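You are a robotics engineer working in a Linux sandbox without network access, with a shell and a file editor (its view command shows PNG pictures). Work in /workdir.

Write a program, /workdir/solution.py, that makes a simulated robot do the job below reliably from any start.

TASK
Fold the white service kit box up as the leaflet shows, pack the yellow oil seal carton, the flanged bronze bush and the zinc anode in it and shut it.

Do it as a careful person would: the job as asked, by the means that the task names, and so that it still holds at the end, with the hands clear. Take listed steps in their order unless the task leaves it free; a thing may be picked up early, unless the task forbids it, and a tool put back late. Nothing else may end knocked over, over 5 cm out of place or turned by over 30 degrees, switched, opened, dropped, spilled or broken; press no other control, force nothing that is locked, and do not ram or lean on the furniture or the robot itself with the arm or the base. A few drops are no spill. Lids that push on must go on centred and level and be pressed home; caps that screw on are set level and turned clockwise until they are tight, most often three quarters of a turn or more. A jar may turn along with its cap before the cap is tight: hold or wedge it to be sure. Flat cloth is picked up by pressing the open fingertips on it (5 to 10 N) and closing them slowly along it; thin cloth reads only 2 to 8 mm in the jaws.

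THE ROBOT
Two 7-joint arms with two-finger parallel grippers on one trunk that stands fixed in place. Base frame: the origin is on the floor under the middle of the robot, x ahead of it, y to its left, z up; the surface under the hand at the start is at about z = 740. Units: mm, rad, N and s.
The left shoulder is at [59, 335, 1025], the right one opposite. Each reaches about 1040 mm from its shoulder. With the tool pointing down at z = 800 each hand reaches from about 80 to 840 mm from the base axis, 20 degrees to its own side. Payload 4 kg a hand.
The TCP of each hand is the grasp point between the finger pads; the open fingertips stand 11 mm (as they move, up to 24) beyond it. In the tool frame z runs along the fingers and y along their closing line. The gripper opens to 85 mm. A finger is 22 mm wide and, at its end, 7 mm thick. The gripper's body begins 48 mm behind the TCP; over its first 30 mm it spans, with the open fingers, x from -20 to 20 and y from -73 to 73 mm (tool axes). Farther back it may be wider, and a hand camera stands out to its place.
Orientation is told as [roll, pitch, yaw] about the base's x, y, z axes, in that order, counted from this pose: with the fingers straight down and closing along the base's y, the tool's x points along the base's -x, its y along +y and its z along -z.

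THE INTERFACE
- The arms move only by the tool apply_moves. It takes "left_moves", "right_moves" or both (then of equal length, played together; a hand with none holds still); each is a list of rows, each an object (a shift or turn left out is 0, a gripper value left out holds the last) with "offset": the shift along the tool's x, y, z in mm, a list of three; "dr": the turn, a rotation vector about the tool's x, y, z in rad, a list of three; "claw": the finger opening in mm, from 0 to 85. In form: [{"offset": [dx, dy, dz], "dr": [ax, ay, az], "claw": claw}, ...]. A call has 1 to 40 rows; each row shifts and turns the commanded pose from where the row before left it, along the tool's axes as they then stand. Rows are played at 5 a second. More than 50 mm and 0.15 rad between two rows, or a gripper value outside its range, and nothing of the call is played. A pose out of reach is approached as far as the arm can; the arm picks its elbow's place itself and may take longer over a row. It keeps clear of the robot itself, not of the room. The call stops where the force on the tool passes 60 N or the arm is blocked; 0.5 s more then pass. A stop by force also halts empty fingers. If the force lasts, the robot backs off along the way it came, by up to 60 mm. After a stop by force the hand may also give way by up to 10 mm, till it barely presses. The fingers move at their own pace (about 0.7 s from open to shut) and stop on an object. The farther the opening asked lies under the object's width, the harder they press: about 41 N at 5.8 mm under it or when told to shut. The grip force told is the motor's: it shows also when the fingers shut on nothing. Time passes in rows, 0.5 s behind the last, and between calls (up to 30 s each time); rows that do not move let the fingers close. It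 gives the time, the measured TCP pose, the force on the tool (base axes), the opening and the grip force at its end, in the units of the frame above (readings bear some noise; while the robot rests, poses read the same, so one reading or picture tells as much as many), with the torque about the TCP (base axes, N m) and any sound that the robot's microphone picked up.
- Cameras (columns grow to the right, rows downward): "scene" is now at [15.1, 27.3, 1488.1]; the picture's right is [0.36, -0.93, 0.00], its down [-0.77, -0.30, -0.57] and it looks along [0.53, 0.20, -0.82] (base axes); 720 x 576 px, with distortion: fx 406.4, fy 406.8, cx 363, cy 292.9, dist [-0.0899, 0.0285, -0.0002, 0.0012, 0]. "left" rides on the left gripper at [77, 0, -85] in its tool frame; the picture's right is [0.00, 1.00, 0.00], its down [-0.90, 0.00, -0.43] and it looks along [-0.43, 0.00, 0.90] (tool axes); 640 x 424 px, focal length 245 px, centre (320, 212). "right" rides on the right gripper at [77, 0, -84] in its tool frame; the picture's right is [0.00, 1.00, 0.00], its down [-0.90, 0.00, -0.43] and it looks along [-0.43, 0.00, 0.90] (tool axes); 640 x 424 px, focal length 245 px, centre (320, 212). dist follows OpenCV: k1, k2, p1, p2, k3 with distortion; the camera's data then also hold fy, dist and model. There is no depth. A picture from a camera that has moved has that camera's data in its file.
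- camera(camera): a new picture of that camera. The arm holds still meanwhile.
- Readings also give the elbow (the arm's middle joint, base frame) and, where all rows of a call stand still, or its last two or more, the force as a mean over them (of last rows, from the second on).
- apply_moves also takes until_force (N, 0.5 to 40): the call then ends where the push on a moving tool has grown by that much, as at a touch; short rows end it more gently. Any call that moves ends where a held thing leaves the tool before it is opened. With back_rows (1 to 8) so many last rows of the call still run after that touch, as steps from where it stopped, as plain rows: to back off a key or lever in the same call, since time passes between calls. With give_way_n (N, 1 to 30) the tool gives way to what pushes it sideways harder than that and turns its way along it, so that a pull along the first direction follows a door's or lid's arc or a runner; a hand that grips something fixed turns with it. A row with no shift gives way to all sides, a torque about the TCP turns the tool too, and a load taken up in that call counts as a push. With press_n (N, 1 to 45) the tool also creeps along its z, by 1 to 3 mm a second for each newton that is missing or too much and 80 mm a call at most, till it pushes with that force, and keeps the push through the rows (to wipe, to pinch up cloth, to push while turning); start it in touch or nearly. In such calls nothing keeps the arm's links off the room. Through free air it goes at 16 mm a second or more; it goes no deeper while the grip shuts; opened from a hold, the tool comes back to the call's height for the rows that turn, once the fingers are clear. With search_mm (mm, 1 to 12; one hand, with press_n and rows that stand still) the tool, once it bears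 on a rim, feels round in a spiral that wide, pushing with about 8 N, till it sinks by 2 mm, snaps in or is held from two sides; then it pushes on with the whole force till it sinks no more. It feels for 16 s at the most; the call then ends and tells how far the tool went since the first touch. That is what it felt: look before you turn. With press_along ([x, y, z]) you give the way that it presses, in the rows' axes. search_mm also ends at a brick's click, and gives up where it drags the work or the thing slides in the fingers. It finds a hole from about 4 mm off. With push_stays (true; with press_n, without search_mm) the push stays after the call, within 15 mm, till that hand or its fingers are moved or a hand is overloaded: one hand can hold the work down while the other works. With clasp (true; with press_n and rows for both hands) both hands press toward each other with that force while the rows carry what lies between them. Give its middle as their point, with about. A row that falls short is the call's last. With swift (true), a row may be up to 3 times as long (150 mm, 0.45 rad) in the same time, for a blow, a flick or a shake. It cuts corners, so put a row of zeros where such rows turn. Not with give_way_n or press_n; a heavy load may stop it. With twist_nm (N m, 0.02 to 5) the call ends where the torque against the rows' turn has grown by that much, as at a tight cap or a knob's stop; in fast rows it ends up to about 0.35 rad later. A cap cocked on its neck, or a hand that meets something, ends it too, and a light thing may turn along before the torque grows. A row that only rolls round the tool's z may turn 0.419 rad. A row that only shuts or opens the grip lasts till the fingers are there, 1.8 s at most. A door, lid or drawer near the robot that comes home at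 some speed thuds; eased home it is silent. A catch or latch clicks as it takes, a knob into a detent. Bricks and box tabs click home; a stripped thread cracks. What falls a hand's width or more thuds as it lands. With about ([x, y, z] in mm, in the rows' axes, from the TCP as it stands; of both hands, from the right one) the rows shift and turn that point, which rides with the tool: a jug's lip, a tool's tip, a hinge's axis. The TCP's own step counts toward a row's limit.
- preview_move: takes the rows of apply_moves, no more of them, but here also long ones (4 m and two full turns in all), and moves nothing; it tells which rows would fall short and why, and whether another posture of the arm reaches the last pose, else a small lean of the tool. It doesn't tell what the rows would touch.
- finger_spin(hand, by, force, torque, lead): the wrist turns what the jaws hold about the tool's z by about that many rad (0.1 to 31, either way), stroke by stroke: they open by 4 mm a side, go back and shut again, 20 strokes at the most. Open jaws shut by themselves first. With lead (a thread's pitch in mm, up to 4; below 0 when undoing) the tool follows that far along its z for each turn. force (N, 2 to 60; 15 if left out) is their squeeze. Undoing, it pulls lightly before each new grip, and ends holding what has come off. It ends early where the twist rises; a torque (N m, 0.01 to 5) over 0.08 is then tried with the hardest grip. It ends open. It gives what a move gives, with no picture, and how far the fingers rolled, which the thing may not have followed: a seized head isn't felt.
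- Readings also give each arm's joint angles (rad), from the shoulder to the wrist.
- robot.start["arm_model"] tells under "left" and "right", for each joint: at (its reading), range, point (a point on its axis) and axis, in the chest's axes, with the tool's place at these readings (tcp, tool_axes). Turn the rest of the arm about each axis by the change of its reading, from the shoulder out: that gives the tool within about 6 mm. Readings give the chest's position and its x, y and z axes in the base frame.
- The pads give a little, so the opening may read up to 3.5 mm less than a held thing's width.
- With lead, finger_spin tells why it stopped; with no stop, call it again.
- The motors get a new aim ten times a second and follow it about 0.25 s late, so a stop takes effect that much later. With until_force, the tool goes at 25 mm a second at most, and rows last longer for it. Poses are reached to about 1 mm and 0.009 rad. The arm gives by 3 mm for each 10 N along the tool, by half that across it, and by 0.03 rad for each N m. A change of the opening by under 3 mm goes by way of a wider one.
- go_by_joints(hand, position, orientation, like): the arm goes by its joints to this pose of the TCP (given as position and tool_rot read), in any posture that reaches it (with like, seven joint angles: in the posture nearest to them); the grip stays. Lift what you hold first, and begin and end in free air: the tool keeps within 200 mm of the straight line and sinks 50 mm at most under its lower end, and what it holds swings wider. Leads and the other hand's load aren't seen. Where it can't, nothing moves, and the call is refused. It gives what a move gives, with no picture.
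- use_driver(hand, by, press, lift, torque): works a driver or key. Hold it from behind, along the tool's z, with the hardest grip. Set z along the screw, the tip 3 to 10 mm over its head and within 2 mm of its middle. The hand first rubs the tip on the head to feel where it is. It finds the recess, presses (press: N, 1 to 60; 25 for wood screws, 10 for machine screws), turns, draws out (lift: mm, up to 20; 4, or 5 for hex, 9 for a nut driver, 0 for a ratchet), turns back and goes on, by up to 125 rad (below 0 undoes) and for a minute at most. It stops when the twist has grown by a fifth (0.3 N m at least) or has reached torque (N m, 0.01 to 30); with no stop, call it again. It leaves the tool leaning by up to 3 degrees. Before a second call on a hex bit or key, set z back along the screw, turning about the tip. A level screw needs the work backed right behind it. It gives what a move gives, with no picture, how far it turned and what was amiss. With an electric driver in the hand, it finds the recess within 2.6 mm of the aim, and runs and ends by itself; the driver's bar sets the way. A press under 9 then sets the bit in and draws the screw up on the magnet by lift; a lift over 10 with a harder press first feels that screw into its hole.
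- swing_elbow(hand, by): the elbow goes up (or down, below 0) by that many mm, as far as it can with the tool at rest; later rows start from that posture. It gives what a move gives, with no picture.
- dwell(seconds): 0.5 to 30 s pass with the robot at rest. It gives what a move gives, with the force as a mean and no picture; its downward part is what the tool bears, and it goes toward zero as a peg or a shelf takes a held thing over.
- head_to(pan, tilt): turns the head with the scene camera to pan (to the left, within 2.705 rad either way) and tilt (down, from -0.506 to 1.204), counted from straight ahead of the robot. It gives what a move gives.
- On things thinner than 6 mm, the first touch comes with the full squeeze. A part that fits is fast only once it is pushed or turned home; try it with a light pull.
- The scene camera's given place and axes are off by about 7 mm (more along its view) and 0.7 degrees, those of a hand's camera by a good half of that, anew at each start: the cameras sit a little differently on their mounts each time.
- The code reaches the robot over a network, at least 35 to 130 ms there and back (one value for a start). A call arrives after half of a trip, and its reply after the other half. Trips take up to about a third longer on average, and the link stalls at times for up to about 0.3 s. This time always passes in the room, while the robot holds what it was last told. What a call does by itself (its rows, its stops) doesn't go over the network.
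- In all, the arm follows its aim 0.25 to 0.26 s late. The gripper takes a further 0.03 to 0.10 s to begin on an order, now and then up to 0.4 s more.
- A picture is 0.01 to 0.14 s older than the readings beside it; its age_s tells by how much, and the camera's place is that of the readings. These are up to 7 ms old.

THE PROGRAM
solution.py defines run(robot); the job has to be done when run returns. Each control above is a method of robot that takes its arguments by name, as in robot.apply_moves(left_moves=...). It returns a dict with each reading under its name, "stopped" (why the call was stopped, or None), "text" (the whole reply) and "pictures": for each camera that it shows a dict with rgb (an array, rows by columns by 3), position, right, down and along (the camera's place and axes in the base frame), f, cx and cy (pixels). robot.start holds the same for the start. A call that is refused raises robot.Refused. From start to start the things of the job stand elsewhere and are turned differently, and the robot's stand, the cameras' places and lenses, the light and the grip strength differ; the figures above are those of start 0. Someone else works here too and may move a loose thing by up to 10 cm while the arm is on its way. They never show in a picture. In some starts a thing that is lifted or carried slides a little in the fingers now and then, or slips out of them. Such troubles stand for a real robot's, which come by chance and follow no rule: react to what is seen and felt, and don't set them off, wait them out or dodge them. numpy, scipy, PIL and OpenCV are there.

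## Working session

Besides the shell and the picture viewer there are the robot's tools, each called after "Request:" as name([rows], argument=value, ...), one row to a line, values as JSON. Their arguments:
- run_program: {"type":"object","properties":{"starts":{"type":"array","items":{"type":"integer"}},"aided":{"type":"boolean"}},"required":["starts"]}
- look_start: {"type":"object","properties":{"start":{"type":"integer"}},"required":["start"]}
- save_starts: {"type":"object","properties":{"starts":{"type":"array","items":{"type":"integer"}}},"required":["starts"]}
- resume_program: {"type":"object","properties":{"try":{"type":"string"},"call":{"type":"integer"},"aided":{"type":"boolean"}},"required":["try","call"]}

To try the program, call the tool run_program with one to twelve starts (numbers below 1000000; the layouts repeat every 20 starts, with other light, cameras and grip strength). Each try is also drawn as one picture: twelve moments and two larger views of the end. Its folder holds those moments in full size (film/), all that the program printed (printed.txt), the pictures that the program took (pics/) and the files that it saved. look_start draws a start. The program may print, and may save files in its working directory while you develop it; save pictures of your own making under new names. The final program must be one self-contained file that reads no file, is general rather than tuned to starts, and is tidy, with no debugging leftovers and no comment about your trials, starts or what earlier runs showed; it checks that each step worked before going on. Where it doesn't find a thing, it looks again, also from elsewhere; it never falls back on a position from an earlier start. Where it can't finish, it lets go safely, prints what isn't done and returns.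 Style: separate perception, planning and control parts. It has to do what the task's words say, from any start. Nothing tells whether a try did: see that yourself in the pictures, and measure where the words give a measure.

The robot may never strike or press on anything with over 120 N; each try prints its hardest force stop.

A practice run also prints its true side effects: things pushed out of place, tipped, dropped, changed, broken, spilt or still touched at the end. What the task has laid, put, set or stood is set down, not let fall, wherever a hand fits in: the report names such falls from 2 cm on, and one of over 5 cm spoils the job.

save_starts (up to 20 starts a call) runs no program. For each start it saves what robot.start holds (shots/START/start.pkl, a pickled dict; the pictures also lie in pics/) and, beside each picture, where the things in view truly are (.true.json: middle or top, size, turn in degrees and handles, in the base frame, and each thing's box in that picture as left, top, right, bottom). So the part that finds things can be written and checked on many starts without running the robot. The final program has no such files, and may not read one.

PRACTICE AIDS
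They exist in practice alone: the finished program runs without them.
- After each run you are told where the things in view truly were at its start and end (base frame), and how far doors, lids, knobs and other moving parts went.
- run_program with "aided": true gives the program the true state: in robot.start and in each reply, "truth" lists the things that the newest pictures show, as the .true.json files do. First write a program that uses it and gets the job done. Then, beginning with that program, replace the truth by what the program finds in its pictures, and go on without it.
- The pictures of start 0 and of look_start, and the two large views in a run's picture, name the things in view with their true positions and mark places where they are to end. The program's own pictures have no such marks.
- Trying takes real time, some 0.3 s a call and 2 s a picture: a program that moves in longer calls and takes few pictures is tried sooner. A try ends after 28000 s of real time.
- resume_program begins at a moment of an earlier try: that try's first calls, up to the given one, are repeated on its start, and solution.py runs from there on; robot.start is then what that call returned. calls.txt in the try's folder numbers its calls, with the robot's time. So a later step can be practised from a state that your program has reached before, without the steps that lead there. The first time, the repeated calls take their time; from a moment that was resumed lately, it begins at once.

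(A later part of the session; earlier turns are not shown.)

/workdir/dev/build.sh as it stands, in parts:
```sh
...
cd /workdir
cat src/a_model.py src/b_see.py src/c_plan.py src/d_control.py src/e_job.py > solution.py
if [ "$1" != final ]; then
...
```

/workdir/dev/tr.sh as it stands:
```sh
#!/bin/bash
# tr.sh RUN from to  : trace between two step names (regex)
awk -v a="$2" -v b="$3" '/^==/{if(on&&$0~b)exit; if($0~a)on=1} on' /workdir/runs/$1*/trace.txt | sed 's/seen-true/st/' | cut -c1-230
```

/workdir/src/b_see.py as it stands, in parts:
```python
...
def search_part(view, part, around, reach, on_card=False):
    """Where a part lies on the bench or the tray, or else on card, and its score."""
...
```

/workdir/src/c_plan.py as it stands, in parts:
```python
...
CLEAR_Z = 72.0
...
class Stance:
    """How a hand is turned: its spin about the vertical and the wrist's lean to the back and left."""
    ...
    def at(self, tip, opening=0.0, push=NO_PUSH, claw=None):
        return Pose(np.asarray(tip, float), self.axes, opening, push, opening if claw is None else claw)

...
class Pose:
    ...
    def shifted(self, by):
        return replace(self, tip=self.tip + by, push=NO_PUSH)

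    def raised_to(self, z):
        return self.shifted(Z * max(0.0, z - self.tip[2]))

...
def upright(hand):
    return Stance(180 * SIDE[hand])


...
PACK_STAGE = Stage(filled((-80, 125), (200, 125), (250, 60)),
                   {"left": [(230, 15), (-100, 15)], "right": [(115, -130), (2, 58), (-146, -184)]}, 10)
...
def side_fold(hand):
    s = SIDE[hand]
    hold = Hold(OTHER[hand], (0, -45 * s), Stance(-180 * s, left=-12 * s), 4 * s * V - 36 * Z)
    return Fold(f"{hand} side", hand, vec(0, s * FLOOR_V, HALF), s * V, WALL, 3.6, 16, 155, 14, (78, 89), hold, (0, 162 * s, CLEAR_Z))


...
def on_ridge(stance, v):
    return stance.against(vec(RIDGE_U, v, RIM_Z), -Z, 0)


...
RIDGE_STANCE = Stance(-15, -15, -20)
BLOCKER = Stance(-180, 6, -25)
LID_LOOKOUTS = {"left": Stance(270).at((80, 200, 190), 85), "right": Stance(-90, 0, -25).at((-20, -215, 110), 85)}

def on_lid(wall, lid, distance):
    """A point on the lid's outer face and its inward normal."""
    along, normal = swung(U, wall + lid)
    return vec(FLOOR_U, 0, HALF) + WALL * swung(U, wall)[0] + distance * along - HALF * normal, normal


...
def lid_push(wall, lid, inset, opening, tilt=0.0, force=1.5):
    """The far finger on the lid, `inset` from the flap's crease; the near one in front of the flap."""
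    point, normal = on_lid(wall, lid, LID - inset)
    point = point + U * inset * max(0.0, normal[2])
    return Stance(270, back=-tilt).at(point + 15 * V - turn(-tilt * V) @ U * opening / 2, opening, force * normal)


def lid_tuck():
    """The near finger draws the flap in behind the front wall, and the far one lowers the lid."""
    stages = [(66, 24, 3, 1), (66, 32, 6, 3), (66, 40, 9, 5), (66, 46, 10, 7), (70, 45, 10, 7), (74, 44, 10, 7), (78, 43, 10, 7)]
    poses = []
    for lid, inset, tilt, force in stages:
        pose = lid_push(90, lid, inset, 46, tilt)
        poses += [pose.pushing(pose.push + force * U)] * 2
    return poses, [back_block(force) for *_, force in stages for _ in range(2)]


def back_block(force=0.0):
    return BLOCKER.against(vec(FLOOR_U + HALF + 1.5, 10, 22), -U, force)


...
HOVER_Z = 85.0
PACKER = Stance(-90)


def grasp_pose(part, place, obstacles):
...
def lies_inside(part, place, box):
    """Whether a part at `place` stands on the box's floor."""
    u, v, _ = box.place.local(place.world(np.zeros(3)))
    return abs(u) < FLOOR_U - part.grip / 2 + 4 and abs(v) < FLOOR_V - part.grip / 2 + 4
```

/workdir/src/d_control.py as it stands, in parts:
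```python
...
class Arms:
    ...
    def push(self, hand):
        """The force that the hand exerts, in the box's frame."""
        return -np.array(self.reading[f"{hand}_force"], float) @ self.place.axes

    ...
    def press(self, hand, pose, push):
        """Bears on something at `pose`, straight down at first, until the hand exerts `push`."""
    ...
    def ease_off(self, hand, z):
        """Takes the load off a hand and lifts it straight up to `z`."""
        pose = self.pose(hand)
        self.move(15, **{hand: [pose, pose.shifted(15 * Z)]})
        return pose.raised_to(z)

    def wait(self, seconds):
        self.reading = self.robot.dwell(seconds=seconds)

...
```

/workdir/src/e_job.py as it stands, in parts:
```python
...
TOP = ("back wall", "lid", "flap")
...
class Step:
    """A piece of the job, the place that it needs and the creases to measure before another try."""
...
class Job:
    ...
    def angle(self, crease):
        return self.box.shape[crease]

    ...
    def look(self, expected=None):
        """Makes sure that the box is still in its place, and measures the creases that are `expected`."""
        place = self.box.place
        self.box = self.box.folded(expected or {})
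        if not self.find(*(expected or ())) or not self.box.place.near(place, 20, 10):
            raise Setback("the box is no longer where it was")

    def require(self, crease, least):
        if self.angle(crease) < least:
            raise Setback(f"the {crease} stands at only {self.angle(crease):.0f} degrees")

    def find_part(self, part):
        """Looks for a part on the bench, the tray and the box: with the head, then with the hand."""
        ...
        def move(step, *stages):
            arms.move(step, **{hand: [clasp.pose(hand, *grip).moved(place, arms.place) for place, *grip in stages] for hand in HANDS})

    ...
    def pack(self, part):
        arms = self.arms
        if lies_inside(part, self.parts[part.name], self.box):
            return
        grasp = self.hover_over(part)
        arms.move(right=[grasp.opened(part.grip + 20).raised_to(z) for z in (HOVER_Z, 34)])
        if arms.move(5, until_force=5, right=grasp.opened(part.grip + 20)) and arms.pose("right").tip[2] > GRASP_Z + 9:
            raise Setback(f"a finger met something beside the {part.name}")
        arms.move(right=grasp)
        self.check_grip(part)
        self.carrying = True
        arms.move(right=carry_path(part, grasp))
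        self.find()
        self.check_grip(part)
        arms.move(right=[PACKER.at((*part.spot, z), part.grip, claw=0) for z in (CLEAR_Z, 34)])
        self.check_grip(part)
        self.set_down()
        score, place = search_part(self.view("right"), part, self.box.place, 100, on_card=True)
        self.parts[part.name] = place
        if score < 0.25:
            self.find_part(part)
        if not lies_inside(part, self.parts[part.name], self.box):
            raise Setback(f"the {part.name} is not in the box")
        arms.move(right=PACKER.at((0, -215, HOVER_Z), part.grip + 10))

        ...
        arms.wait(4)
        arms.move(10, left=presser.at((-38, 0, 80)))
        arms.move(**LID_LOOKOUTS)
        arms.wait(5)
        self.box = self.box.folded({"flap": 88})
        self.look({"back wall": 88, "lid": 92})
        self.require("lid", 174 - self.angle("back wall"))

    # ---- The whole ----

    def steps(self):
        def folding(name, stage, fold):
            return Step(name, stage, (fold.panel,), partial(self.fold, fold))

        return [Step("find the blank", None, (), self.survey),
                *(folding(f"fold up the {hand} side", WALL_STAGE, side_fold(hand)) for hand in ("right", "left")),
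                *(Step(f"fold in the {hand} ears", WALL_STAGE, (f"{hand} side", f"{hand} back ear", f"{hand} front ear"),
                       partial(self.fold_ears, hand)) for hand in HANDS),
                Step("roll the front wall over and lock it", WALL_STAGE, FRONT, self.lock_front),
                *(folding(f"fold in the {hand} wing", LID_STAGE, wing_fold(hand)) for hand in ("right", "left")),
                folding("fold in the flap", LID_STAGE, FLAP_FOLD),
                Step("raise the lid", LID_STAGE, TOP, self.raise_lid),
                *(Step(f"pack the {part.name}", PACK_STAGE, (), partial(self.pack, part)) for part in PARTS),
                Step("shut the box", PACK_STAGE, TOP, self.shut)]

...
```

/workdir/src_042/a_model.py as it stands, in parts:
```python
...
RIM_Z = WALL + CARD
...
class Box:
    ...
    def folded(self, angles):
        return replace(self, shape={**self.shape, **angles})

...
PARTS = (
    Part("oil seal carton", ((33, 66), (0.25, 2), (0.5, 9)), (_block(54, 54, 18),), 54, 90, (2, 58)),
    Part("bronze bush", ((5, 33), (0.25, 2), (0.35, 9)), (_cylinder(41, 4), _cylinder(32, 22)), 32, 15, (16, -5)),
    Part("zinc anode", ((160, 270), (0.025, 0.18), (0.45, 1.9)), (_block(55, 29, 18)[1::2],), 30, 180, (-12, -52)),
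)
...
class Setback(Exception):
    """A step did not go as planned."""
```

```bash
cd /workdir; python3 - <<'EOF'
p='src/c_plan.py'; s=open(p).read()
s=s.replace('WALL, 3.6, 16, 155, 14, (78, 89)','WALL, 3.6, 16, 153, 13, (78, 88)')
s=s.replace('''def lid_tuck():''','''def lid_swing(start, end):
    """Pushes the lid from one pair of angles of the back wall and the lid to another."""
    count = 2 + int(np.abs(np.subtract(end, start)).sum() / 10)
    return [lid_push(wall, lid, np.interp(wall, [35, 90], [28, 15]), 70) for wall, lid in np.linspace(start, end, count)]


def lid_tuck():''')
s=s.replace('''    return poses, [back_block(force) for *_, force in stages for _ in range(2)]
''','''    blocks = [back_block(force) for *_, force in stages for _ in range(2)]
    return poses + [lid_push(90, 78, 43, 46, 10, 0)], blocks + [back_block()]
''')
s=s.replace('''LID_LOOKOUTS =''','''ROUND_THE_BOX = [Stance(-15, 0, -20).at((-70, -170, 110)), Stance(-90, 0, -20).at((0, -200, 110)), BLOCKER.at((90, -150, 110))]
LID_PRESS = Stance(270).at((-38, 0, RIM_Z + 0.3))
LID_LOOKOUTS =''')
s=s.replace('''PACKER = Stance(-90)
''','''PACKER = Stance(-90)
OVER_THE_BOX = PACKER.at((0, -20, 130), 85)
''')
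open(p,'w').write(s)

p='src/e_job.py'; s=open(p).read()
a=s.index("        score, place = search_part(self.view(\"right\"), part, self.box.place, 100, on_card=True)"); b=s.index('    # ---- The whole')
s=s[:a]+'''        self.look_inside(part)
        if not lies_inside(part, self.parts[part.name], self.box):
            raise Setback(f"the {part.name} is not in the box")

    def look_inside(self, *parts):
        """Looks for these parts in the box, and elsewhere for those that are not there."""
        self.arms.move(right=OVER_THE_BOX)
        view = self.view("right")
        for part in parts:
            score, self.parts[part.name] = search_part(view, part, self.box.place, 100, on_card=True)
            if score < 0.25:
                self.find_part(part)

    def check_contents(self):
        self.look_inside(*PARTS)
        for part in PARTS:
            self.pack(part)

    # ---- Shutting ----

    def bring_lid_over(self):
        """The left hand swings the lid over the box; the right one holds the box until the lid has passed upright."""
        arms, angles = self.arms, (self.angle("back wall"), self.angle("lid"))
        first = lid_swing(angles, angles)[0]
        behind = first.shifted(-18 * on_lid(*angles, 0)[1])
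        arms.move(left=behind.raised_to(215))
        if sum(angles) < 115:
            ridge = on_ridge(RIDGE_STANCE, -70)
            arms.move(right=ridge.raised_to(CLEAR_Z))
            arms.move(left=behind, right=ridge.shifted(8 * Z))
            arms.press("right", ridge, -18 * Z)
            arms.move(15, left=lid_swing(angles, (90, angles[1])) + lid_swing((90, angles[1]), (90, 35)))
            arms.move(right=[arms.ease_off("right", CLEAR_Z)] + ROUND_THE_BOX)
            angles = (90, 35)
        else:
            arms.move(left=behind, right=ROUND_THE_BOX[-1])
        arms.move(15, left=lid_swing(angles, (90, 65)))
        self.box = self.box.folded({"back wall": 90, "lid": 65})
        self.look()

    def tuck_flap(self):
        """The right hand backs the box while the left one draws the flap in and lowers the lid."""
        arms, block = self.arms, back_block()
        arms.move(right=[block.shifted(22 * U).raised_to(CLEAR_Z), block.shifted(17 * U)])
        arms.move(8, right=block)
        arms.move(left=[lid_push(90, 65, 15, 46)] * 3)
        left, right = lid_tuck()
        arms.move(8, left=left, right=right)
        opened = replace(left[-1], opening=60, claw=60).shifted(4 * Z)
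        arms.move(15, left=[opened] * 2 + [opened.shifted(35 * Z)], right=block.shifted(25 * U))
        arms.move(left=LID_PRESS.raised_to(100), right=[block.shifted(30 * U).raised_to(100), BLOCKER.at((100, -200, 120))])
        self.look({"back wall": 87, "lid": 79})
        self.require("lid", 155 - self.angle("back wall"))

    def press_lid_home(self):
        arms, pose = self.arms, LID_PRESS
        arms.move(left=[LID_PRESS.raised_to(110), LID_PRESS.raised_to(65)])
        for _ in range(5):
            arms.move(4, left=[pose] * 2)
            proud = arms.pose("left").tip[2] - LID_PRESS.tip[2]
            if proud < 0.7 or arms.push("left")[2] < -30:
                break
            pose = pose.shifted(-proud * Z)
        arms.wait(4)
        arms.move(10, left=LID_PRESS.raised_to(80))
        arms.move(**LID_LOOKOUTS)
        arms.wait(5)
        self.box = self.box.folded({"flap": 88})
        self.look({"back wall": 88, "lid": 92})
        self.require("lid", 174 - self.angle("back wall"))

    def shut(self):
        self.arms.move(**LID_LOOKOUTS)
        self.look({name: self.angle(name) for name in TOP})
        if self.angle("back wall") + self.angle("lid") < 160:
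            self.bring_lid_over()
            self.tuck_flap()
        self.press_lid_home()

'''+s[b:]
s=s.replace('''                Step("shut the box"''','''                Step("check the contents", PACK_STAGE, (), self.check_contents),
                Step("shut the box"''')
open(p,'w').write(s)
EOF
dev/build.sh True 0 99
```

```text
1937 solution.py
```

Request:
run_program(starts=[4,17,10,13], aided=true)

```text
start 4: the program ran to its end; ended at 725 s after 392 calls; force stops 0; side effects: none; picture: runs/048_start4/film.png
truly, at the start (base frame, mm): white service kit box middle [551.0, 108.0, 741.0], turned -86.0 degrees; yellow oil seal carton middle [712.0, -135.0, 753.0], turned -96.0 degrees; white service kit box inside top [552.0, 108.0, 743.0], turned -86.0 degrees; flanged bronze bush middle [630.0, -126.0, 755.0], turned -96.0 degrees; zinc anode middle [551.0, -117.0, 753.0], turned -96.0 degrees; white service kit box left front ear middle [455.0, 225.0, 741.0], turned to -0.0 degrees (shut 90.0, open 0.0); white service kit box wall top middle [440.0, 101.0, 741.0], turned to -0.0 degrees (shut 90.0, open 0.0); white service kit box inner wall middle [416.0, 99.0, 741.0], turned to 0.0 degrees (shut 90.0, open 0.0); white service kit box front wall middle [465.0, 102.0, 741.0], turned to -0.0 degrees (shut 90.0, open 0.0); white service kit box left side middle [542.0, 231.0, 741.0], turned to 0.0 degrees (shut 90.0, open 0.0); blue picking tray middle [630.0, -126.0, 745.0], turned -96.0 degrees; white service kit box right front ear middle [472.0, -21.0, 741.0], turned to -0.0 degrees (shut 90.0, open 0.0); white service kit box left back ear middle [627.0, 237.0, 741.0], turned to 0.0 degrees (shut 90.0, open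 0.0); white service kit box back wall middle [636.0, 114.0, 741.0], turned to -0.0 degrees (shut 90.0, open 0.0); white service kit box right side middle [559.0, -15.0, 741.0], turned to 0.0 degrees (shut 90.0, open 0.0); white service kit box right back ear middle [644.0, -8.0, 741.0], turned to 0.0 degrees (shut 90.0, open 0.0)
truly, at the end (base frame, mm): white service kit box inside top [456.0, 139.0, 743.0], turned -90.0 degrees; white service kit box right side middle [454.0, 38.0, 763.0], turned to 91.5 degrees (shut 90.0, open 0.0); white service kit box right lid wing middle [459.0, 42.0, 768.0], turned to 88.9 degrees (shut 90.0, open 0.0); white service kit box left lid wing middle [459.0, 236.0, 768.0], turned to 88.4 degrees (shut 90.0, open 0.0); white service kit box left back ear middle [515.0, 215.0, 762.0], turned to 89.4 degrees (shut 90.0, open 0.0); white service kit box left side middle [455.0, 240.0, 763.0], turned to 91.6 degrees (shut 90.0, open 0.0); white service kit box lid middle [461.0, 139.0, 784.0], turned to 93.5 degrees (shut 90.0, open 0.0); blue picking tray middle [630.0, -126.0, 745.0], turned -96.0 degrees; white service kit box wall top middle [393.0, 139.0, 785.0], turned to 89.7 degrees (shut 90.0, open 0.0); white service kit box lid flap middle [402.0, 139.0, 766.0], turned to 85.9 degrees (shut 90.0, open 0.0); white service kit box inner wall middle [397.0, 139.0, 763.0], turned to 89.4 degrees (shut 90.0, open 0.0); white service kit box front wall middle [390.0, 139.0, 763.0], turned to 89.3 degrees (shut 90.0, open 0.0); white service kit box back wall middle [520.0, 139.0, 763.0], turned to 87.1 degrees (shut 90.0, open 0.0)
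truly, parts that move: white service kit box left front ear turns from 90 (shut) to 0 (open) degrees: -0 at the start, -58.1 to 157.5 on the way, 89.6 at the end; white service kit box wall top turns from 90 (shut) to 0 (open) degrees: -0 at the start, -0.1 to 98.6 on the way, 89.7 at the end; white service kit box inner wall turns from 90 (shut) to 0 (open) degrees: 0 at the start, 0 to 109.3 on the way, 89.4 at the end; white service kit box front wall turns from 90 (shut) to 0 (open) degrees: -0 at the start, -0 to 90.6 on the way, 89.3 at the end; white service kit box left side turns from 90 (shut) to 0 (open) degrees: 0 at the start, -0.1 to 154.4 on the way, 91.6 at the end; white service kit box right front ear turns from 90 (shut) to 0 (open) degrees: -0 at the start, -42.5 to 156.4 on the way, 89.5 at the end; white service kit box left back ear turns from 90 (shut) to 0 (open) degrees: 0 at the start, -58 to 159.7 on the way, 89.4 at the end; white service kit box back wall turns from 90 (shut) to 0 (open) degrees: -0 at the start, -0.2 to 90.6 on the way, 87.1 at the end
Try 1 to fold in the right wing: the right wing slipped off the fingers.
Try 2 to fold in the right wing: the right wing stands at only 26 degrees.
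The box is folded, packed and shut.
392 calls BW=87 lid=94 flap=86

start 17: the program ran to its end; ended at 780 s after 397 calls; force stops 4, the hardest at 69 N; side effects: none; picture: runs/048_start17/film.png
truly, at the start (base frame, mm): white service kit box middle [361.0, 183.0, 741.0], turned -93.0 degrees; yellow oil seal carton middle [299.0, -78.0, 753.0], turned 64.0 degrees; white service kit box inside top [362.0, 183.0, 743.0], turned -93.0 degrees; flanged bronze bush middle [373.0, -114.0, 755.0], turned 64.0 degrees; zinc anode middle [445.0, -149.0, 753.0], turned 64.0 degrees; orange towel middle [580.0, -341.0, 761.0]; blue picking tray middle [373.0, -114.0, 745.0], turned 64.0 degrees; white service kit box lid middle [527.0, 174.0, 741.0], turned to -0.0 degrees (shut 90.0, open 0.0); white service kit box back wall middle [446.0, 179.0, 741.0], turned to -0.0 degrees (shut 90.0, open 0.0); white service kit box left lid wing middle [536.0, 287.0, 741.0], turned to 0.0 degrees (shut 90.0, open 0.0); white service kit box left back ear middle [452.0, 301.0, 741.0], turned to 0.0 degrees (shut 90.0, open 0.0); white service kit box lid flap middle [603.0, 170.0, 741.0], turned to 0.0 degrees (shut 90.0, open 0.0); white service kit box right lid wing middle [523.0, 61.0, 741.0], turned to 0.0 degrees (shut 90.0, open 0.0); leaflet middle [771.0, 206.0, 873.0], turned -97.0 degrees; white service kit box right back ear middle [439.0, 56.0, 741.0], turned to 0.0 degrees (shut 90.0, open 0.0); white service kit box left side middle [367.0, 306.0, 741.0], turned to 0.0 degrees (shut 90.0, open 0.0)
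truly, at the end (base frame, mm): white service kit box middle [375.0, 140.0, 741.0], turned -89.0 degrees; blue picking tray middle [373.0, -114.0, 745.0], turned 64.0 degrees; white service kit box left lid wing middle [377.0, 237.0, 786.0], turned to 89.6 degrees (shut 90.0, open 0.0); white service kit box right lid wing middle [381.0, 43.0, 786.0], turned to 89.6 degrees (shut 90.0, open 0.0); white service kit box left side middle [373.0, 241.0, 763.0], turned to 91.7 degrees (shut 90.0, open 0.0); white service kit box right side middle [377.0, 39.0, 763.0], turned to 91.7 degrees (shut 90.0, open 0.0); white service kit box left back ear middle [435.0, 218.0, 762.0], turned to 89.4 degrees (shut 90.0, open 0.0); white service kit box lid middle [386.0, 141.0, 801.0], turned to 78.9 degrees (shut 90.0, open 0.0); white service kit box lid flap middle [324.0, 139.0, 800.0], turned to 87.9 degrees (shut 90.0, open 0.0); white service kit box back wall middle [441.0, 142.0, 763.0], turned to 85.2 degrees (shut 90.0, open 0.0); white service kit box wall top middle [314.0, 139.0, 784.0], turned to 95.0 degrees (shut 90.0, open 0.0); white service kit box inner wall middle [318.0, 139.0, 763.0], turned to 84.1 degrees (shut 90.0, open 0.0); white service kit box front wall middle [311.0, 139.0, 763.0], turned to 89.3 degrees (shut 90.0, open 0.0); orange towel middle [580.0, -341.0, 761.0]; leaflet middle [771.0, 206.0, 873.0], turned -97.0 degrees
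truly, parts that move: white service kit box lid turns from 90 (shut) to 0 (open) degrees: -0 at the start, -0.1 to 79.1 on the way, 78.9 at the end; white service kit box back wall turns from 90 (shut) to 0 (open) degrees: -0 at the start, -0.2 to 90.6 on the way, 85.2 at the end; white service kit box left lid wing turns from 90 (shut) to 0 (open) degrees: 0 at the start, 0 to 152.5 on the way, 89.6 at the end; white service kit box left back ear turns from 90 (shut) to 0 (open) degrees: 0 at the start, -58 to 158.2 on the way, 89.4 at the end; white service kit box lid flap turns from 90 (shut) to 0 (open) degrees: 0 at the start, 0 to 104 on the way, 87.9 at the end; white service kit box right lid wing turns from 90 (shut) to 0 (open) degrees: 0 at the start, 0 to 152.4 on the way, 89.6 at the end; white service kit box right back ear turns from 90 (shut) to 0 (open) degrees: 0 at the start, -27.7 to 158.5 on the way, 89.4 at the end; white service kit box left side turns from 90 (shut) to 0 (open) degrees: 0 at the start, 0 to 154.4 on the way, 91.7 at the end
Try 1 to shut the box: an arm was stopped: stopped in row 5 (left hand): the force on the tool passed its limit at 68 N (the readings are from after the stop); the commanded pose is now the measured one.
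Try 2 to shut the box: an arm was stopped: stopped in row 5 (left hand): the force on the tool passed its limit at 69 N (the readings are from after the stop); the commanded pose is now the measured one.
Try 3 to shut the box: an arm was stopped: stopped in row 5 (left hand): the force on the tool passed its limit at 66 N (the readings are from after the stop); the commanded pose is now the measured one.
Try 4 to shut the box: an arm was stopped: stopped in row 5 (left hand): the force on the tool passed its limit at 67 N (the readings are from after the stop); the commanded pose is now the measured one.
Not done: shut the box.
397 calls lid=79 BW=85 flap=88

start 10: the program ran to its end; ended at 499 s after 253 calls; force stops 0; side effects: none; picture: runs/048_start10/film.png
truly, at the start (base frame, mm): white service kit box middle [437.0, 299.0, 741.0], turned -111.0 degrees; yellow oil seal carton middle [698.0, -22.0, 753.0], turned -97.0 degrees; white service kit box inside top [439.0, 298.0, 743.0], turned -111.0 degrees; flanged bronze bush middle [617.0, -12.0, 755.0], turned -97.0 degrees; zinc anode middle [537.0, -2.0, 753.0], turned -97.0 degrees; blue picking tray middle [617.0, -12.0, 745.0], turned -97.0 degrees; white service kit box left side middle [482.0, 414.0, 741.0], turned to 0.0 degrees (shut 90.0, open 0.0); white service kit box right back ear middle [473.0, 154.0, 741.0], turned to 0.0 degrees (shut 90.0, open 0.0); white service kit box right lid wing middle [555.0, 133.0, 741.0], turned to 0.0 degrees (shut 90.0, open 0.0); white service kit box left back ear middle [561.0, 383.0, 741.0], turned to 0.0 degrees (shut 90.0, open 0.0); white service kit box left front ear middle [399.0, 445.0, 741.0], turned to -0.0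 degrees (shut 90.0, open 0.0); white service kit box right side middle [393.0, 184.0, 741.0], turned to 0.0 degrees (shut 90.0, open 0.0); white service kit box left lid wing middle [636.0, 344.0, 741.0], turned to 0.0 degrees (shut 90.0, open 0.0); white service kit box back wall middle [518.0, 268.0, 741.0], turned to -0.0 degrees (shut 90.0, open 0.0); white service kit box front wall middle [357.0, 330.0, 741.0], turned to -0.0 degrees (shut 90.0, open 0.0); orange towel middle [680.0, -241.0, 761.0]
truly, at the end (base frame, mm): white service kit box middle [396.0, 241.0, 742.0], turned -90.0 degrees; yellow oil seal carton middle [698.0, -22.0, 753.0], turned -97.0 degrees; white service kit box inside top [398.0, 241.0, 743.0], turned -90.0 degrees; flanged bronze bush middle [617.0, -12.0, 755.0], turned -97.0 degrees; zinc anode middle [537.0, -2.0, 753.0], turned -97.0 degrees; white service kit box left side middle [397.0, 342.0, 763.0], turned to 91.7 degrees (shut 90.0, open 0.0); white service kit box left back ear middle [457.0, 317.0, 762.0], turned to 90.0 degrees (shut 90.0, open 0.0); white service kit box wall top middle [335.0, 241.0, 785.0], turned to 89.5 degrees (shut 90.0, open 0.0); white service kit box inner wall middle [339.0, 241.0, 763.0], turned to 89.5 degrees (shut 90.0, open 0.0); white service kit box front wall middle [331.0, 241.0, 763.0], turned to 89.3 degrees (shut 90.0, open 0.0); white service kit box left lid wing middle [566.0, 353.0, 742.0], turned to 0.5 degrees (shut 90.0, open 0.0); white service kit box back wall middle [482.0, 240.0, 742.0], turned to -0.1 degrees (shut 90.0, open 0.0); white service kit box lid middle [562.0, 240.0, 741.0], turned to 0.1 degrees (shut 90.0, open 0.0); white service kit box right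 back ear middle [457.0, 164.0, 762.0], turned to 88.9 degrees (shut 90.0, open 0.0); blue picking tray middle [617.0, -12.0, 745.0], turned -97.0 degrees; white service kit box right side middle [395.0, 140.0, 763.0], turned to 91.7 degrees (shut 90.0, open 0.0)
truly, parts that move: white service kit box left side turns from 90 (shut) to 0 (open) degrees: 0 at the start, 0 to 152.2 on the way, 91.7 at the end; white service kit box right back ear turns from 90 (shut) to 0 (open) degrees: 0 at the start, -45.3 to 158.2 on the way, 88.9 at the end; white service kit box right lid wing turns from 90 (shut) to 0 (open) degrees: 0 at the start, 0 to 150 on the way, 88.1 at the end; white service kit box left back ear turns from 90 (shut) to 0 (open) degrees: 0 at the start, -50.1 to 160.2 on the way, 90 at the end; white service kit box left front ear turns from 90 (shut) to 0 (open) degrees: -0 at the start, -50.2 to 158.4 on the way, 89.5 at the end; white service kit box right side turns from 90 (shut) to 0 (open) degrees: 0 at the start, 0 to 150.9 on the way, 91.7 at the end; white service kit box left lid wing turns from 90 (shut) to 0 (open) degrees: 0 at the start, 0 to 0.5 on the way, 0.5 at the end; white service kit box back wall turns from 90 (shut) to 0 (open) degrees: -0 at the start, -0.1 to 0.3 on the way, -0.1 at the end
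Try 1 to fold in the right wing: the right wing stands at only 18 degrees.
Try 2 to fold in the right wing: the right wing slipped off the fingers.
Try 3 to fold in the right wing: an arm was stopped: stopped in row 1 (right hand): the arm was blocked (hand on something outside); the commanded pose is now the measured one.
Try 4 to fold in the right wing: the right wing stands at only 83 degrees.
Not done: fold in the right wing; fold in the left wing; fold in the flap; raise the lid; pack the oil seal carton; pack the bronze bush; pack the zinc anode; check the contents; shut the box.
253 calls BW=-0 lid=0 flap=0

start 13: the program ran to its end; ended at 946 s after 485 calls; force stops 0; side effects: none; picture: runs/048_start13/film.png
truly, at the start (base frame, mm): white service kit box middle [506.0, 126.0, 741.0], turned -5.0 degrees; yellow oil seal carton middle [386.0, -221.0, 753.0], turned -160.0 degrees; white service kit box inside top [506.0, 128.0, 743.0], turned -5.0 degrees; flanged bronze bush middle [358.0, -144.0, 755.0], turned -160.0 degrees; zinc anode middle [331.0, -69.0, 753.0], turned -160.0 degrees; white service kit box left side middle [383.0, 136.0, 741.0], turned to 0.0 degrees (shut 90.0, open 0.0); white service kit box left back ear middle [391.0, 221.0, 741.0], turned to 0.0 degrees (shut 90.0, open 0.0); white service kit box back wall middle [513.0, 211.0, 741.0], turned to -0.0 degrees (shut 90.0, open 0.0); white service kit box left front ear middle [376.0, 49.0, 741.0], turned to -0.0 degrees (shut 90.0, open 0.0); orange towel middle [580.0, -341.0, 761.0]; white service kit box left lid wing middle [408.0, 304.0, 741.0], turned to 0.0 degrees (shut 90.0, open 0.0); white service kit box front wall middle [498.0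, 40.0, 741.0], turned to -0.0 degrees (shut 90.0, open 0.0); white service kit box lid middle [520.0, 291.0, 741.0], turned to -0.0 degrees (shut 90.0, open 0.0); white service kit box wall top middle [496.0, 16.0, 741.0], turned to -0.0 degrees (shut 90.0, open 0.0); white service kit box inner wall middle [494.0, -9.0, 741.0], turned to 0.0 degrees (shut 90.0, open 0.0); white service kit box right side middle [629.0, 115.0, 741.0], turned to 0.0 degrees (shut 90.0, open 0.0)
truly, at the end (base frame, mm): white service kit box middle [367.0, 135.0, 741.0], turned -89.0 degrees; yellow oil seal carton middle [378.0, 193.0, 752.0], turned 179.0 degrees; white service kit box inside top [368.0, 135.0, 743.0], turned -89.0 degrees; flanged bronze bush middle [400.0, 131.0, 754.0], turned -155.0 degrees; zinc anode middle [371.0, 83.0, 752.0], turned -88.0 degrees; white service kit box right lid wing middle [452.0, 40.0, 838.0], turned to 89.5 degrees (shut 90.0, open 0.0); white service kit box left lid wing middle [448.0, 237.0, 838.0], turned to 78.2 degrees (shut 90.0, open 0.0); blue picking tray middle [358.0, -144.0, 745.0], turned -160.0 degrees; white service kit box right side middle [369.0, 34.0, 763.0], turned to 91.7 degrees (shut 90.0, open 0.0); white service kit box left side middle [364.0, 237.0, 763.0], turned to 88.9 degrees (shut 90.0, open 0.0); white service kit box lid flap middle [462.0, 137.0, 906.0], turned to 43.0 degrees (shut 90.0, open 0.0); white service kit box right back ear middle [430.0, 60.0, 762.0], turned to 88.1 degrees (shut 90.0, open 0.0); white service kit box left back ear middle [426.0, 214.0, 763.0], turned to 89.8 degrees (shut 90.0, open 0.0); white service kit box lid middle [465.0, 137.0, 833.0], turned to 33.0 degrees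 (shut 90.0, open 0.0); white service kit box left front ear middle [304.0, 208.0, 764.0], turned to 89.5 degrees (shut 90.0, open 0.0); white service kit box back wall middle [445.0, 137.0, 758.0], turned to 50.3 degrees (shut 90.0, open 0.0)
truly, parts that move: white service kit box left side turns from 90 (shut) to 0 (open) degrees: 0 at the start, 0 to 150.4 on the way, 88.9 at the end; white service kit box left back ear turns from 90 (shut) to 0 (open) degrees: 0 at the start, -43.4 to 159.8 on the way, 89.8 at the end; white service kit box back wall turns from 90 (shut) to 0 (open) degrees: -0 at the start, -0.2 to 91.6 on the way, 50.3 at the end; white service kit box left front ear turns from 90 (shut) to 0 (open) degrees: -0 at the start, -43.4 to 160.1 on the way, 89.5 at the end; white service kit box left lid wing turns from 90 (shut) to 0 (open) degrees: 0 at the start, 0 to 150.9 on the way, 78.2 at the end; white service kit box front wall turns from 90 (shut) to 0 (open) degrees: -0 at the start, -0 to 90.6 on the way, 89.3 at the end; white service kit box lid turns from 90 (shut) to 0 (open) degrees: -0 at the start, -0.1 to 61.7 on the way, 33 at the end; white service kit box wall top turns from 90 (shut) to 0 (open) degrees: -0 at the start, -0 to 98.6 on the way, 87.2 at the end
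Try 1 to roll the front wall over and lock it: the inner wall does not swing home.
Try 1 to shut the box: the box is no longer where it was.
Try 2 to shut the box: the box is no longer where it was.
Try 3 to shut the box: the box is no longer where it was.
Try 4 to shut the box: the box is no longer where it was.
Not done: shut the box.
485 calls BW=50 lid=33 flap=43
```

```bash
cd /workdir; dev/tr.sh 048_start10 "right wing" "XXX" | grep -v "let_go\|travel\|withdraw" | cut -c1-150 | head -44; echo; dev/tr.sh 048_start4 "right wing" "left wing" | grep "wedge\|lift_edge\|fold:\|!!" | cut -c1-130
```

```text
== fold in the right wing
   st 450 [-0.2  0.2 -0.7]   
184 365s bear_down:1425 |l [174 45 12] e[2 0 0] P[1 0 -1] w0 
185 366s bear_down:1427 |l [171 46 2] e[6 0 18] P[3 -1 -32] w0 
186 367s bear_down:1427 |l [171 46 2] e[9 3 21] P[-2 -3 -36] w0 
   st 393 [-0.4 -0.3 -0.6]   
190 371s lift_edge:1522 |r [177 -145 13] e[0 1 1] P[1 1 0] w0 
191 374s wedge:1517 |r [177 -136 0] e[4 -10 0] P[-4 12 -3] w0 
192 377s lift_edge:1526 |r [177 -126 22] e[5 -13 3] P[-1 15 -9] w0 RW=41
193 378s lift_edge:1528 |r [177 -151 34] e[0 -1 0] P[0 1 0] w0 RW=16
194 380s fold:1540 |r [177 -151 4] e[0 -1 0] P[0 0 0] w0 
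195 384s fold:1541 |r [175 -82 11] e[0 0 1] P[0 0 0] w0 
196 391s fold:1542 |l [171 46 2] e[9 3 21] P[-2 -2 -36] w0 |r [175 -82 11] e[0 0 0] P[1 0 1] w0 
197 393s fold:1543 |r [176 -150 71] e[-1 0 -1] P[0 0 0] w0 
   st 379 [-0.5 -0.1 -0.6]  RW=18/16 
!! Try 1 to fold in the right wing: the right wing stands at only 18 degrees.
   st 543 [-0.7  0.6 -0.6]  RW=15/16 
== fold in the right wing
   st 420 [-0.6  0.3 -0.6]   
212 420s bear_down:1425 |l [170 43 14] e[-2 -2 2] P[1 0 -1] w0 
213 422s bear_down:1427 |l [172 46 2] e[7 0 18] P[1 -1 -31] w0 
214 422s bear_down:1427 |l [172 46 2] e[9 3 21] P[1 -5 -37] w0 
   st 385 [-0.7 -0.1 -0.6]   
218 426s lift_edge:1522 |r [176 -145 12] e[-1 1 0] P[0 0 1] w0 
219 429s wedge:1517 |r [177 -142 1] e[4 -16 1] P[2 22 -6] w0 RW=18
220 432s lift_edge:1526 |r [175 -120 26] e[3 -4 1] P[-2 4 0] w0 RW=72
221 434s lift_edge:1528 |r [178 -151 36] e[1 -1 1] P[1 0 0] w0 RW=34
!! Try 2 to fold in the right wing: the right wing slipped off the fingers.
!! Try 3 to fold in the right wing: an arm was stopped: stopped in row 1 (right hand): the arm was blocked (hand on something outside); the commanded 
   st 635 [-0.9  0.6 -0.6]  RW=32/34 
== fold in the right wing
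   st 424 [-0.6  0.7 -0.5]   
237 461s bear_down:1425 |l [173 46 13] e[1 1 1] P[-1 1 0] w0 
238 463s bear_down:1427 |l [171 45 2] e[6 0 18] P[1 -1 -31] w0 
239 464s bear_down:1427 |l [171 46 2] e[8 3 21] P[0 -4 -37] w0 
   st 387 [-0.5 -0.4 -0.6]   
243 467s fold:1540 |r [175 -149 5] e[-2 1 1] P[0 -1 0] w0 
244 472s fold:1541 |r [177 -80 14] e[2 2 4] P[-1 1 -4] w0 RW=149
245 478s fold:1542 |l [171 47 2] e[8 3 21] P[0 -3 -37] w0 |r [177 -80 14] e[2 2 4] P[0 1 -3] w0 
246 481s fold:1543 |r [179 -149 71] e[2 1 -1] P[0 0 0] w0 RW=88
   st 394 [-0.6  0.2 -0.5]  RW=83/88 
!! Try 4 to fold in the right wing: the right wing stands at only 83 degrees.
!! Not done: fold in the right wing; fold in the left wing; fold in the flap; raise the lid; pack the oil seal carton; pack the bronze bush; pack the 

189 360s lift_edge:1522 |r [180 -150 9] e[3 -4 -3] P[0 0 0] w0 
190 362s wedge:1517 |r [175 -135 0] e[1 -11 1] P[-2 15 0] w0 
191 366s lift_edge:1526 |r [171 -111 25] e[-2 1 4] P[1 0 0] w0 
192 367s lift_edge:1528 |r [178 -148 35] e[1 2 0] P[0 0 0] w0 
!! Try 1 to fold in the right wing: the right wing slipped off the fingers.
210 395s lift_edge:1522 |r [179 -145 13] e[2 1 1] P[0 0 0] w0 
211 398s wedge:1517 |r [178 -136 0] e[5 -12 1] P[1 16 -3] w0 
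212 401s lift_edge:1526 |r [178 -120 29] e[6 -6 8] P[0 11 -10] w0 RW=59
213 402s lift_edge:1528 |r [179 -145 36] e[2 4 1] P[0 0 0] w0 RW=26
214 404s fold:1540 |r [177 -151 2] e[0 -2 -2] P[0 0 -1] w0 
215 408s fold:1541 |r [175 -83 11] e[-1 -1 1] P[0 0 0] w0 
216 415s fold:1542 |l [172 45 2] e[11 1 25] P[1 -3 -35] w0 |r [175 -83 11] e[0 -1 0] P[0 1 0] w0 
217 418s fold:1543 |r [177 -150 71] e[0 0 -1] P[0 0 1] w0 
!! Try 2 to fold in the right wing: the right wing stands at only 26 degrees.
238 448s fold:1540 |r [178 -150 4] e[1 0 0] P[0 -1 0] w0 
239 453s fold:1541 |r [177 -80 13] e[2 1 3] P[0 2 -4] w0 RW=152
240 459s fold:1542 |l [171 46 2] e[11 1 25] P[0 -3 -37] w0 |r [177 -80 13] e[2 1 3] P[-1 1 -2] w0 
241 462s fold:1543 |r [177 -149 72] e[0 1 0] P[0 0 0] w0 RW=90
```

```bash
cd /workdir; dev/tr.sh 048_start17 "shut" "XXX" | head -28 | cut -c1-170; echo; dev/tr.sh 048_start13 "shut" "XXX" | head -17| cut -c1-190;  echo; dev/tr.sh 048_start4 "shut" "XXX" | sed -n 7,30p | cut -c1-150
```

```text
== shut the box
328 589s shut:1776 |l [80 199 189] e[0 -1 -1] P[0 0 1] w85 |r [-19 -212 110] e[1 3 0] P[0 -1 1] w85 
   st 521 [-0.4 -0.6 -0.5]  BW=33/34 lid=0/0 flap=60/60 
332 598s bring_lid_over:1729 |l [175 16 215] e[2 1 0] P[0 0 -1] w70 
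333 601s bring_lid_over:1732 |r [-59 -70 71] e[1 0 -1] P[0 0 1] w0 
334 603s bring_lid_over:1733 |l [172 15 59] e[-1 0 0] P[-1 -1 -1] w70 |r [-60 -70 56] e[1 0 -2] P[0 1 1] w0 BW=32 flap=65 box(379,140,0)
335 604s bring_lid_over:1734 |r [-61 -71 46] e[1 2 6] P[-1 0 -10] w0 
336 605s bring_lid_over:1734 |r [-61 -71 46] e[1 4 10] P[0 -1 -15] w0 
337 610s bring_lid_over:1735 |l [-30 15 130] e[0 0 1] P[-1 -1 0] w71 lid=34 BW=91 flap=60
338 611s bring_lid_over:1736 |r [-60 -71 60] e[1 0 -1] P[-2 -1 1] w0 
339 617s bring_lid_over:1736 |r [88 -150 110] e[-2 0 0] P[0 1 -1] w0 
340 619s bring_lid_over:1740 |l [-65 16 89] e[-1 1 0] P[-1 0 -1] w71 lid=64 box(377,141,1) carton@[380 198 752]
   st 399 [-0.5 -1.  -0.4]   
344 622s tuck_flap:1747 |r [96 12 24] e[0 2 2] P[1 0 0] w0 
345 623s tuck_flap:1748 |r [78 10 21] e[0 0 -1] P[-1 1 -1] w0 
346 624s tuck_flap:1749 |l [-52 16 89] e[0 1 1] P[0 0 -1] w46 
347 628s tuck_flap:1751 |l [-31 14 59] e[0 -1 1] P[0 1 -2] w48 |r [78 9 20] e[0 -1 -2] P[-1 0 -1] w0 lid=77 flap=96 box(375,140,1)
348 630s tuck_flap:1753 |l [-32 14 96] e[-1 -1 0] P[0 0 0] w60 |r [104 9 20] e[1 -1 -2] P[0 0 0] w0 BW=85 flap=88
349 633s tuck_flap:1754 |l [-38 0 99] e[0 0 -1] P[1 0 0] w0 |r [99 -198 125] e[-2 2 5] P[0 0 0] w0 
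   st 516 [-1.2 -0.3  0. ]  BW=83/85 lid=80/78 
353 639s press_lid_home:1760 |l [-37 0 76] e[1 0 11] P[5 -4 -28] w0 lid=79 WT=92 IW=87
354 640s press_lid_home:1762 |l [-36 0 76] e[2 0 30] P[1 -1 -5] w0 stopped in row 5 (left hand): the force on the tool passed its limit at 68 N (the readings are from aft
!! Try 1 to shut the box: an arm was stopped: stopped in row 5 (left hand): the force on the tool passed its limit at 68 N (the readings are from after the stop); the com
355 643s withdraw:1456 |l [-37 0 220] e[-1 0 0] P[0 0 0] w0 |r [101 -199 219] e[1 0 -1] P[-1 0 0] w0 
356 651s withdraw:1458 |l [13 341 286] e[49 341 66] P[0 0 0] w0 |r [101 -199 219] e[0 0 -1] P[0 0 0] w0 
357 654s withdraw:1458 |l [13 340 287] e[0 -1 0] P[0 0 0] w0 |r [-5 -619 286] e[-108 -410 69] P[1 -1 0] w0 
358 657s withdraw:1459 |l [50 239 201] e[-1 0 1] P[-1 0 0] w85 |r [43 -242 196] e[1 -1 -4] P[0 1 1] w85 
   st 788 [-1.  0.  0.]  BW=82/85 lid=80/79 flap=74/88 BADANGLE

== shut the box
362 678s shut:1776 |l [80 199 190] e[0 -1 1] P[0 0 0] w85 |r [-22 -214 109] e[-2 1 -1] P[0 0 0] w85 
   st 570 [-0.9  1.1 -0.3]  BW=34/34 lid=1/0 flap=60/61 
366 686s bring_lid_over:1729 |l [173 15 215] e[1 0 0] P[0 0 0] w70 
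367 688s bring_lid_over:1732 |r [-60 -71 71] e[1 -1 -1] P[-1 0 0] w0 
368 690s bring_lid_over:1733 |l [173 15 62] e[1 0 1] P[0 0 1] w70 |r [-61 -71 57] e[0 -1 0] P[1 0 0] w0 
369 691s bring_lid_over:1734 |r [-61 -70 46] e[1 2 5] P[0 -1 -10] w0 
370 692s bring_lid_over:1734 |r [-61 -70 46] e[3 2 9] P[0 0 -17] w0 
371 696s bring_lid_over:1735 |l [-29 15 128] e[0 0 0] P[-1 -1 -1] w70 BW=91 lid=34 RBE=90 tilt1
372 697s bring_lid_over:1736 |r [-61 -71 60] e[0 0 0] P[0 0 0] w0 box(362,138,1)
373 704s bring_lid_over:1736 |r [90 -149 110] e[0 1 0] P[0 1 0] w0 carton@[362 196 752]
374 706s bring_lid_over:1740 |l [-63 15 94] e[0 0 3] P[-3 0 -6] w77 lid=44 box(319,138,2) carton@[321 196 752] bush@[338 135 754] anode@[314 86 752]
376 0s bring_lid_over:1742 left flap=64
   st 403 [1.7 0.2 0.3]   
!! Try 1 to shut the box: the box is no longer where it was.
378 710s withdraw:1456 |l [-20 16 223] e[-1 0 0] P[-1 0 0] w85 |r [127 -155 220] e[0 0 0] P[0 0 0] w0 BW=47 lid=20 flap=61 box(317,139,3)
379 718s withdraw:1458 |l [73 339 300] e[93 323 77] P[0 0 0] w85 |r [127 -155 220] e[0 0 0] P[0 0 -1] w0 

366 668s bring_lid_over:1734 |r [-60 -72 46] e[2 1 7] P[-2 -1 -10] w0 
367 669s bring_lid_over:1734 |r [-60 -72 46] e[2 2 11] P[0 1 -16] w0 
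368 674s bring_lid_over:1735 |l [-28 14 128] e[2 -1 0] P[-2 -1 0] w70 BW=91 lid=34 flap=60
369 676s bring_lid_over:1736 |r [-60 -72 60] e[1 0 -1] P[0 1 1] w0 
370 682s bring_lid_over:1736 |r [90 -149 112] e[0 1 2] P[1 1 0] w0 
371 684s bring_lid_over:1740 |l [-63 15 88] e[1 0 0] P[-1 0 -1] w70 lid=64 box(456,139,0)
   st 375 [-1.1 -0.9  0.1]   
375 688s tuck_flap:1747 |r [96 8 21] e[1 -2 -1] P[0 1 0] w0 
376 689s tuck_flap:1748 |r [80 10 20] e[2 0 -2] P[-1 0 0] w0 
377 691s tuck_flap:1749 |l [-51 15 89] e[1 0 0] P[-1 -1 0] w46 
378 695s tuck_flap:1751 |l [-30 16 58] e[1 1 0] P[0 1 0] w46 |r [77 9 21] e[-1 -1 -1] P[-2 0 0] w0 BW=88 lid=80 flap=94 box(454,139,0)
379 697s tuck_flap:1753 |l [-32 16 95] e[-1 1 -1] P[0 0 -1] w60 |r [103 10 21] e[0 1 -1] P[0 0 0] w0 BW=86 flap=91
380 700s tuck_flap:1754 |l [-39 0 99] e[-1 0 -1] P[0 -1 0] w0 |r [102 -199 122] e[2 1 2] P[0 0 -1] w0 
   st 419 [-0.1 -0.3 -0.4]  BW=85/86 lid=81/80 
384 708s press_lid_home:1760 |l [-37 -1 66] e[1 -1 1] P[0 1 -2] w0 lid=83
385 709s press_lid_home:1762 |l [-38 1 44] e[0 1 -2] P[0 1 0] w0 lid=94 flap=86
386 714s press_lid_home:1767 |l [-38 1 44] e[0 1 -1] P[0 1 0] w0 |r [105 -198 122] e[1 1 1] P[0 -1 1] w0 
387 715s press_lid_home:1768 |l [-39 0 80] e[-1 0 0] P[0 0 -1] w0 
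388 719s press_lid_home:1769 |l [80 200 192] e[0 0 2] P[0 -1 1] w85 |r [-19 -214 111] e[1 1 1] P[-1 -1 0] w85 
389 724s press_lid_home:1770 |l [80 201 192] e[0 0 1] P[0 0 -1] w85 |r [-19 -214 111] e[1 0 1] P[0 -1 -1] w85 
   st 506 [-0.1  0.4 -0.3]  BW=87/87 lid=91/94 
!! The box is folded, packed and shut.
```

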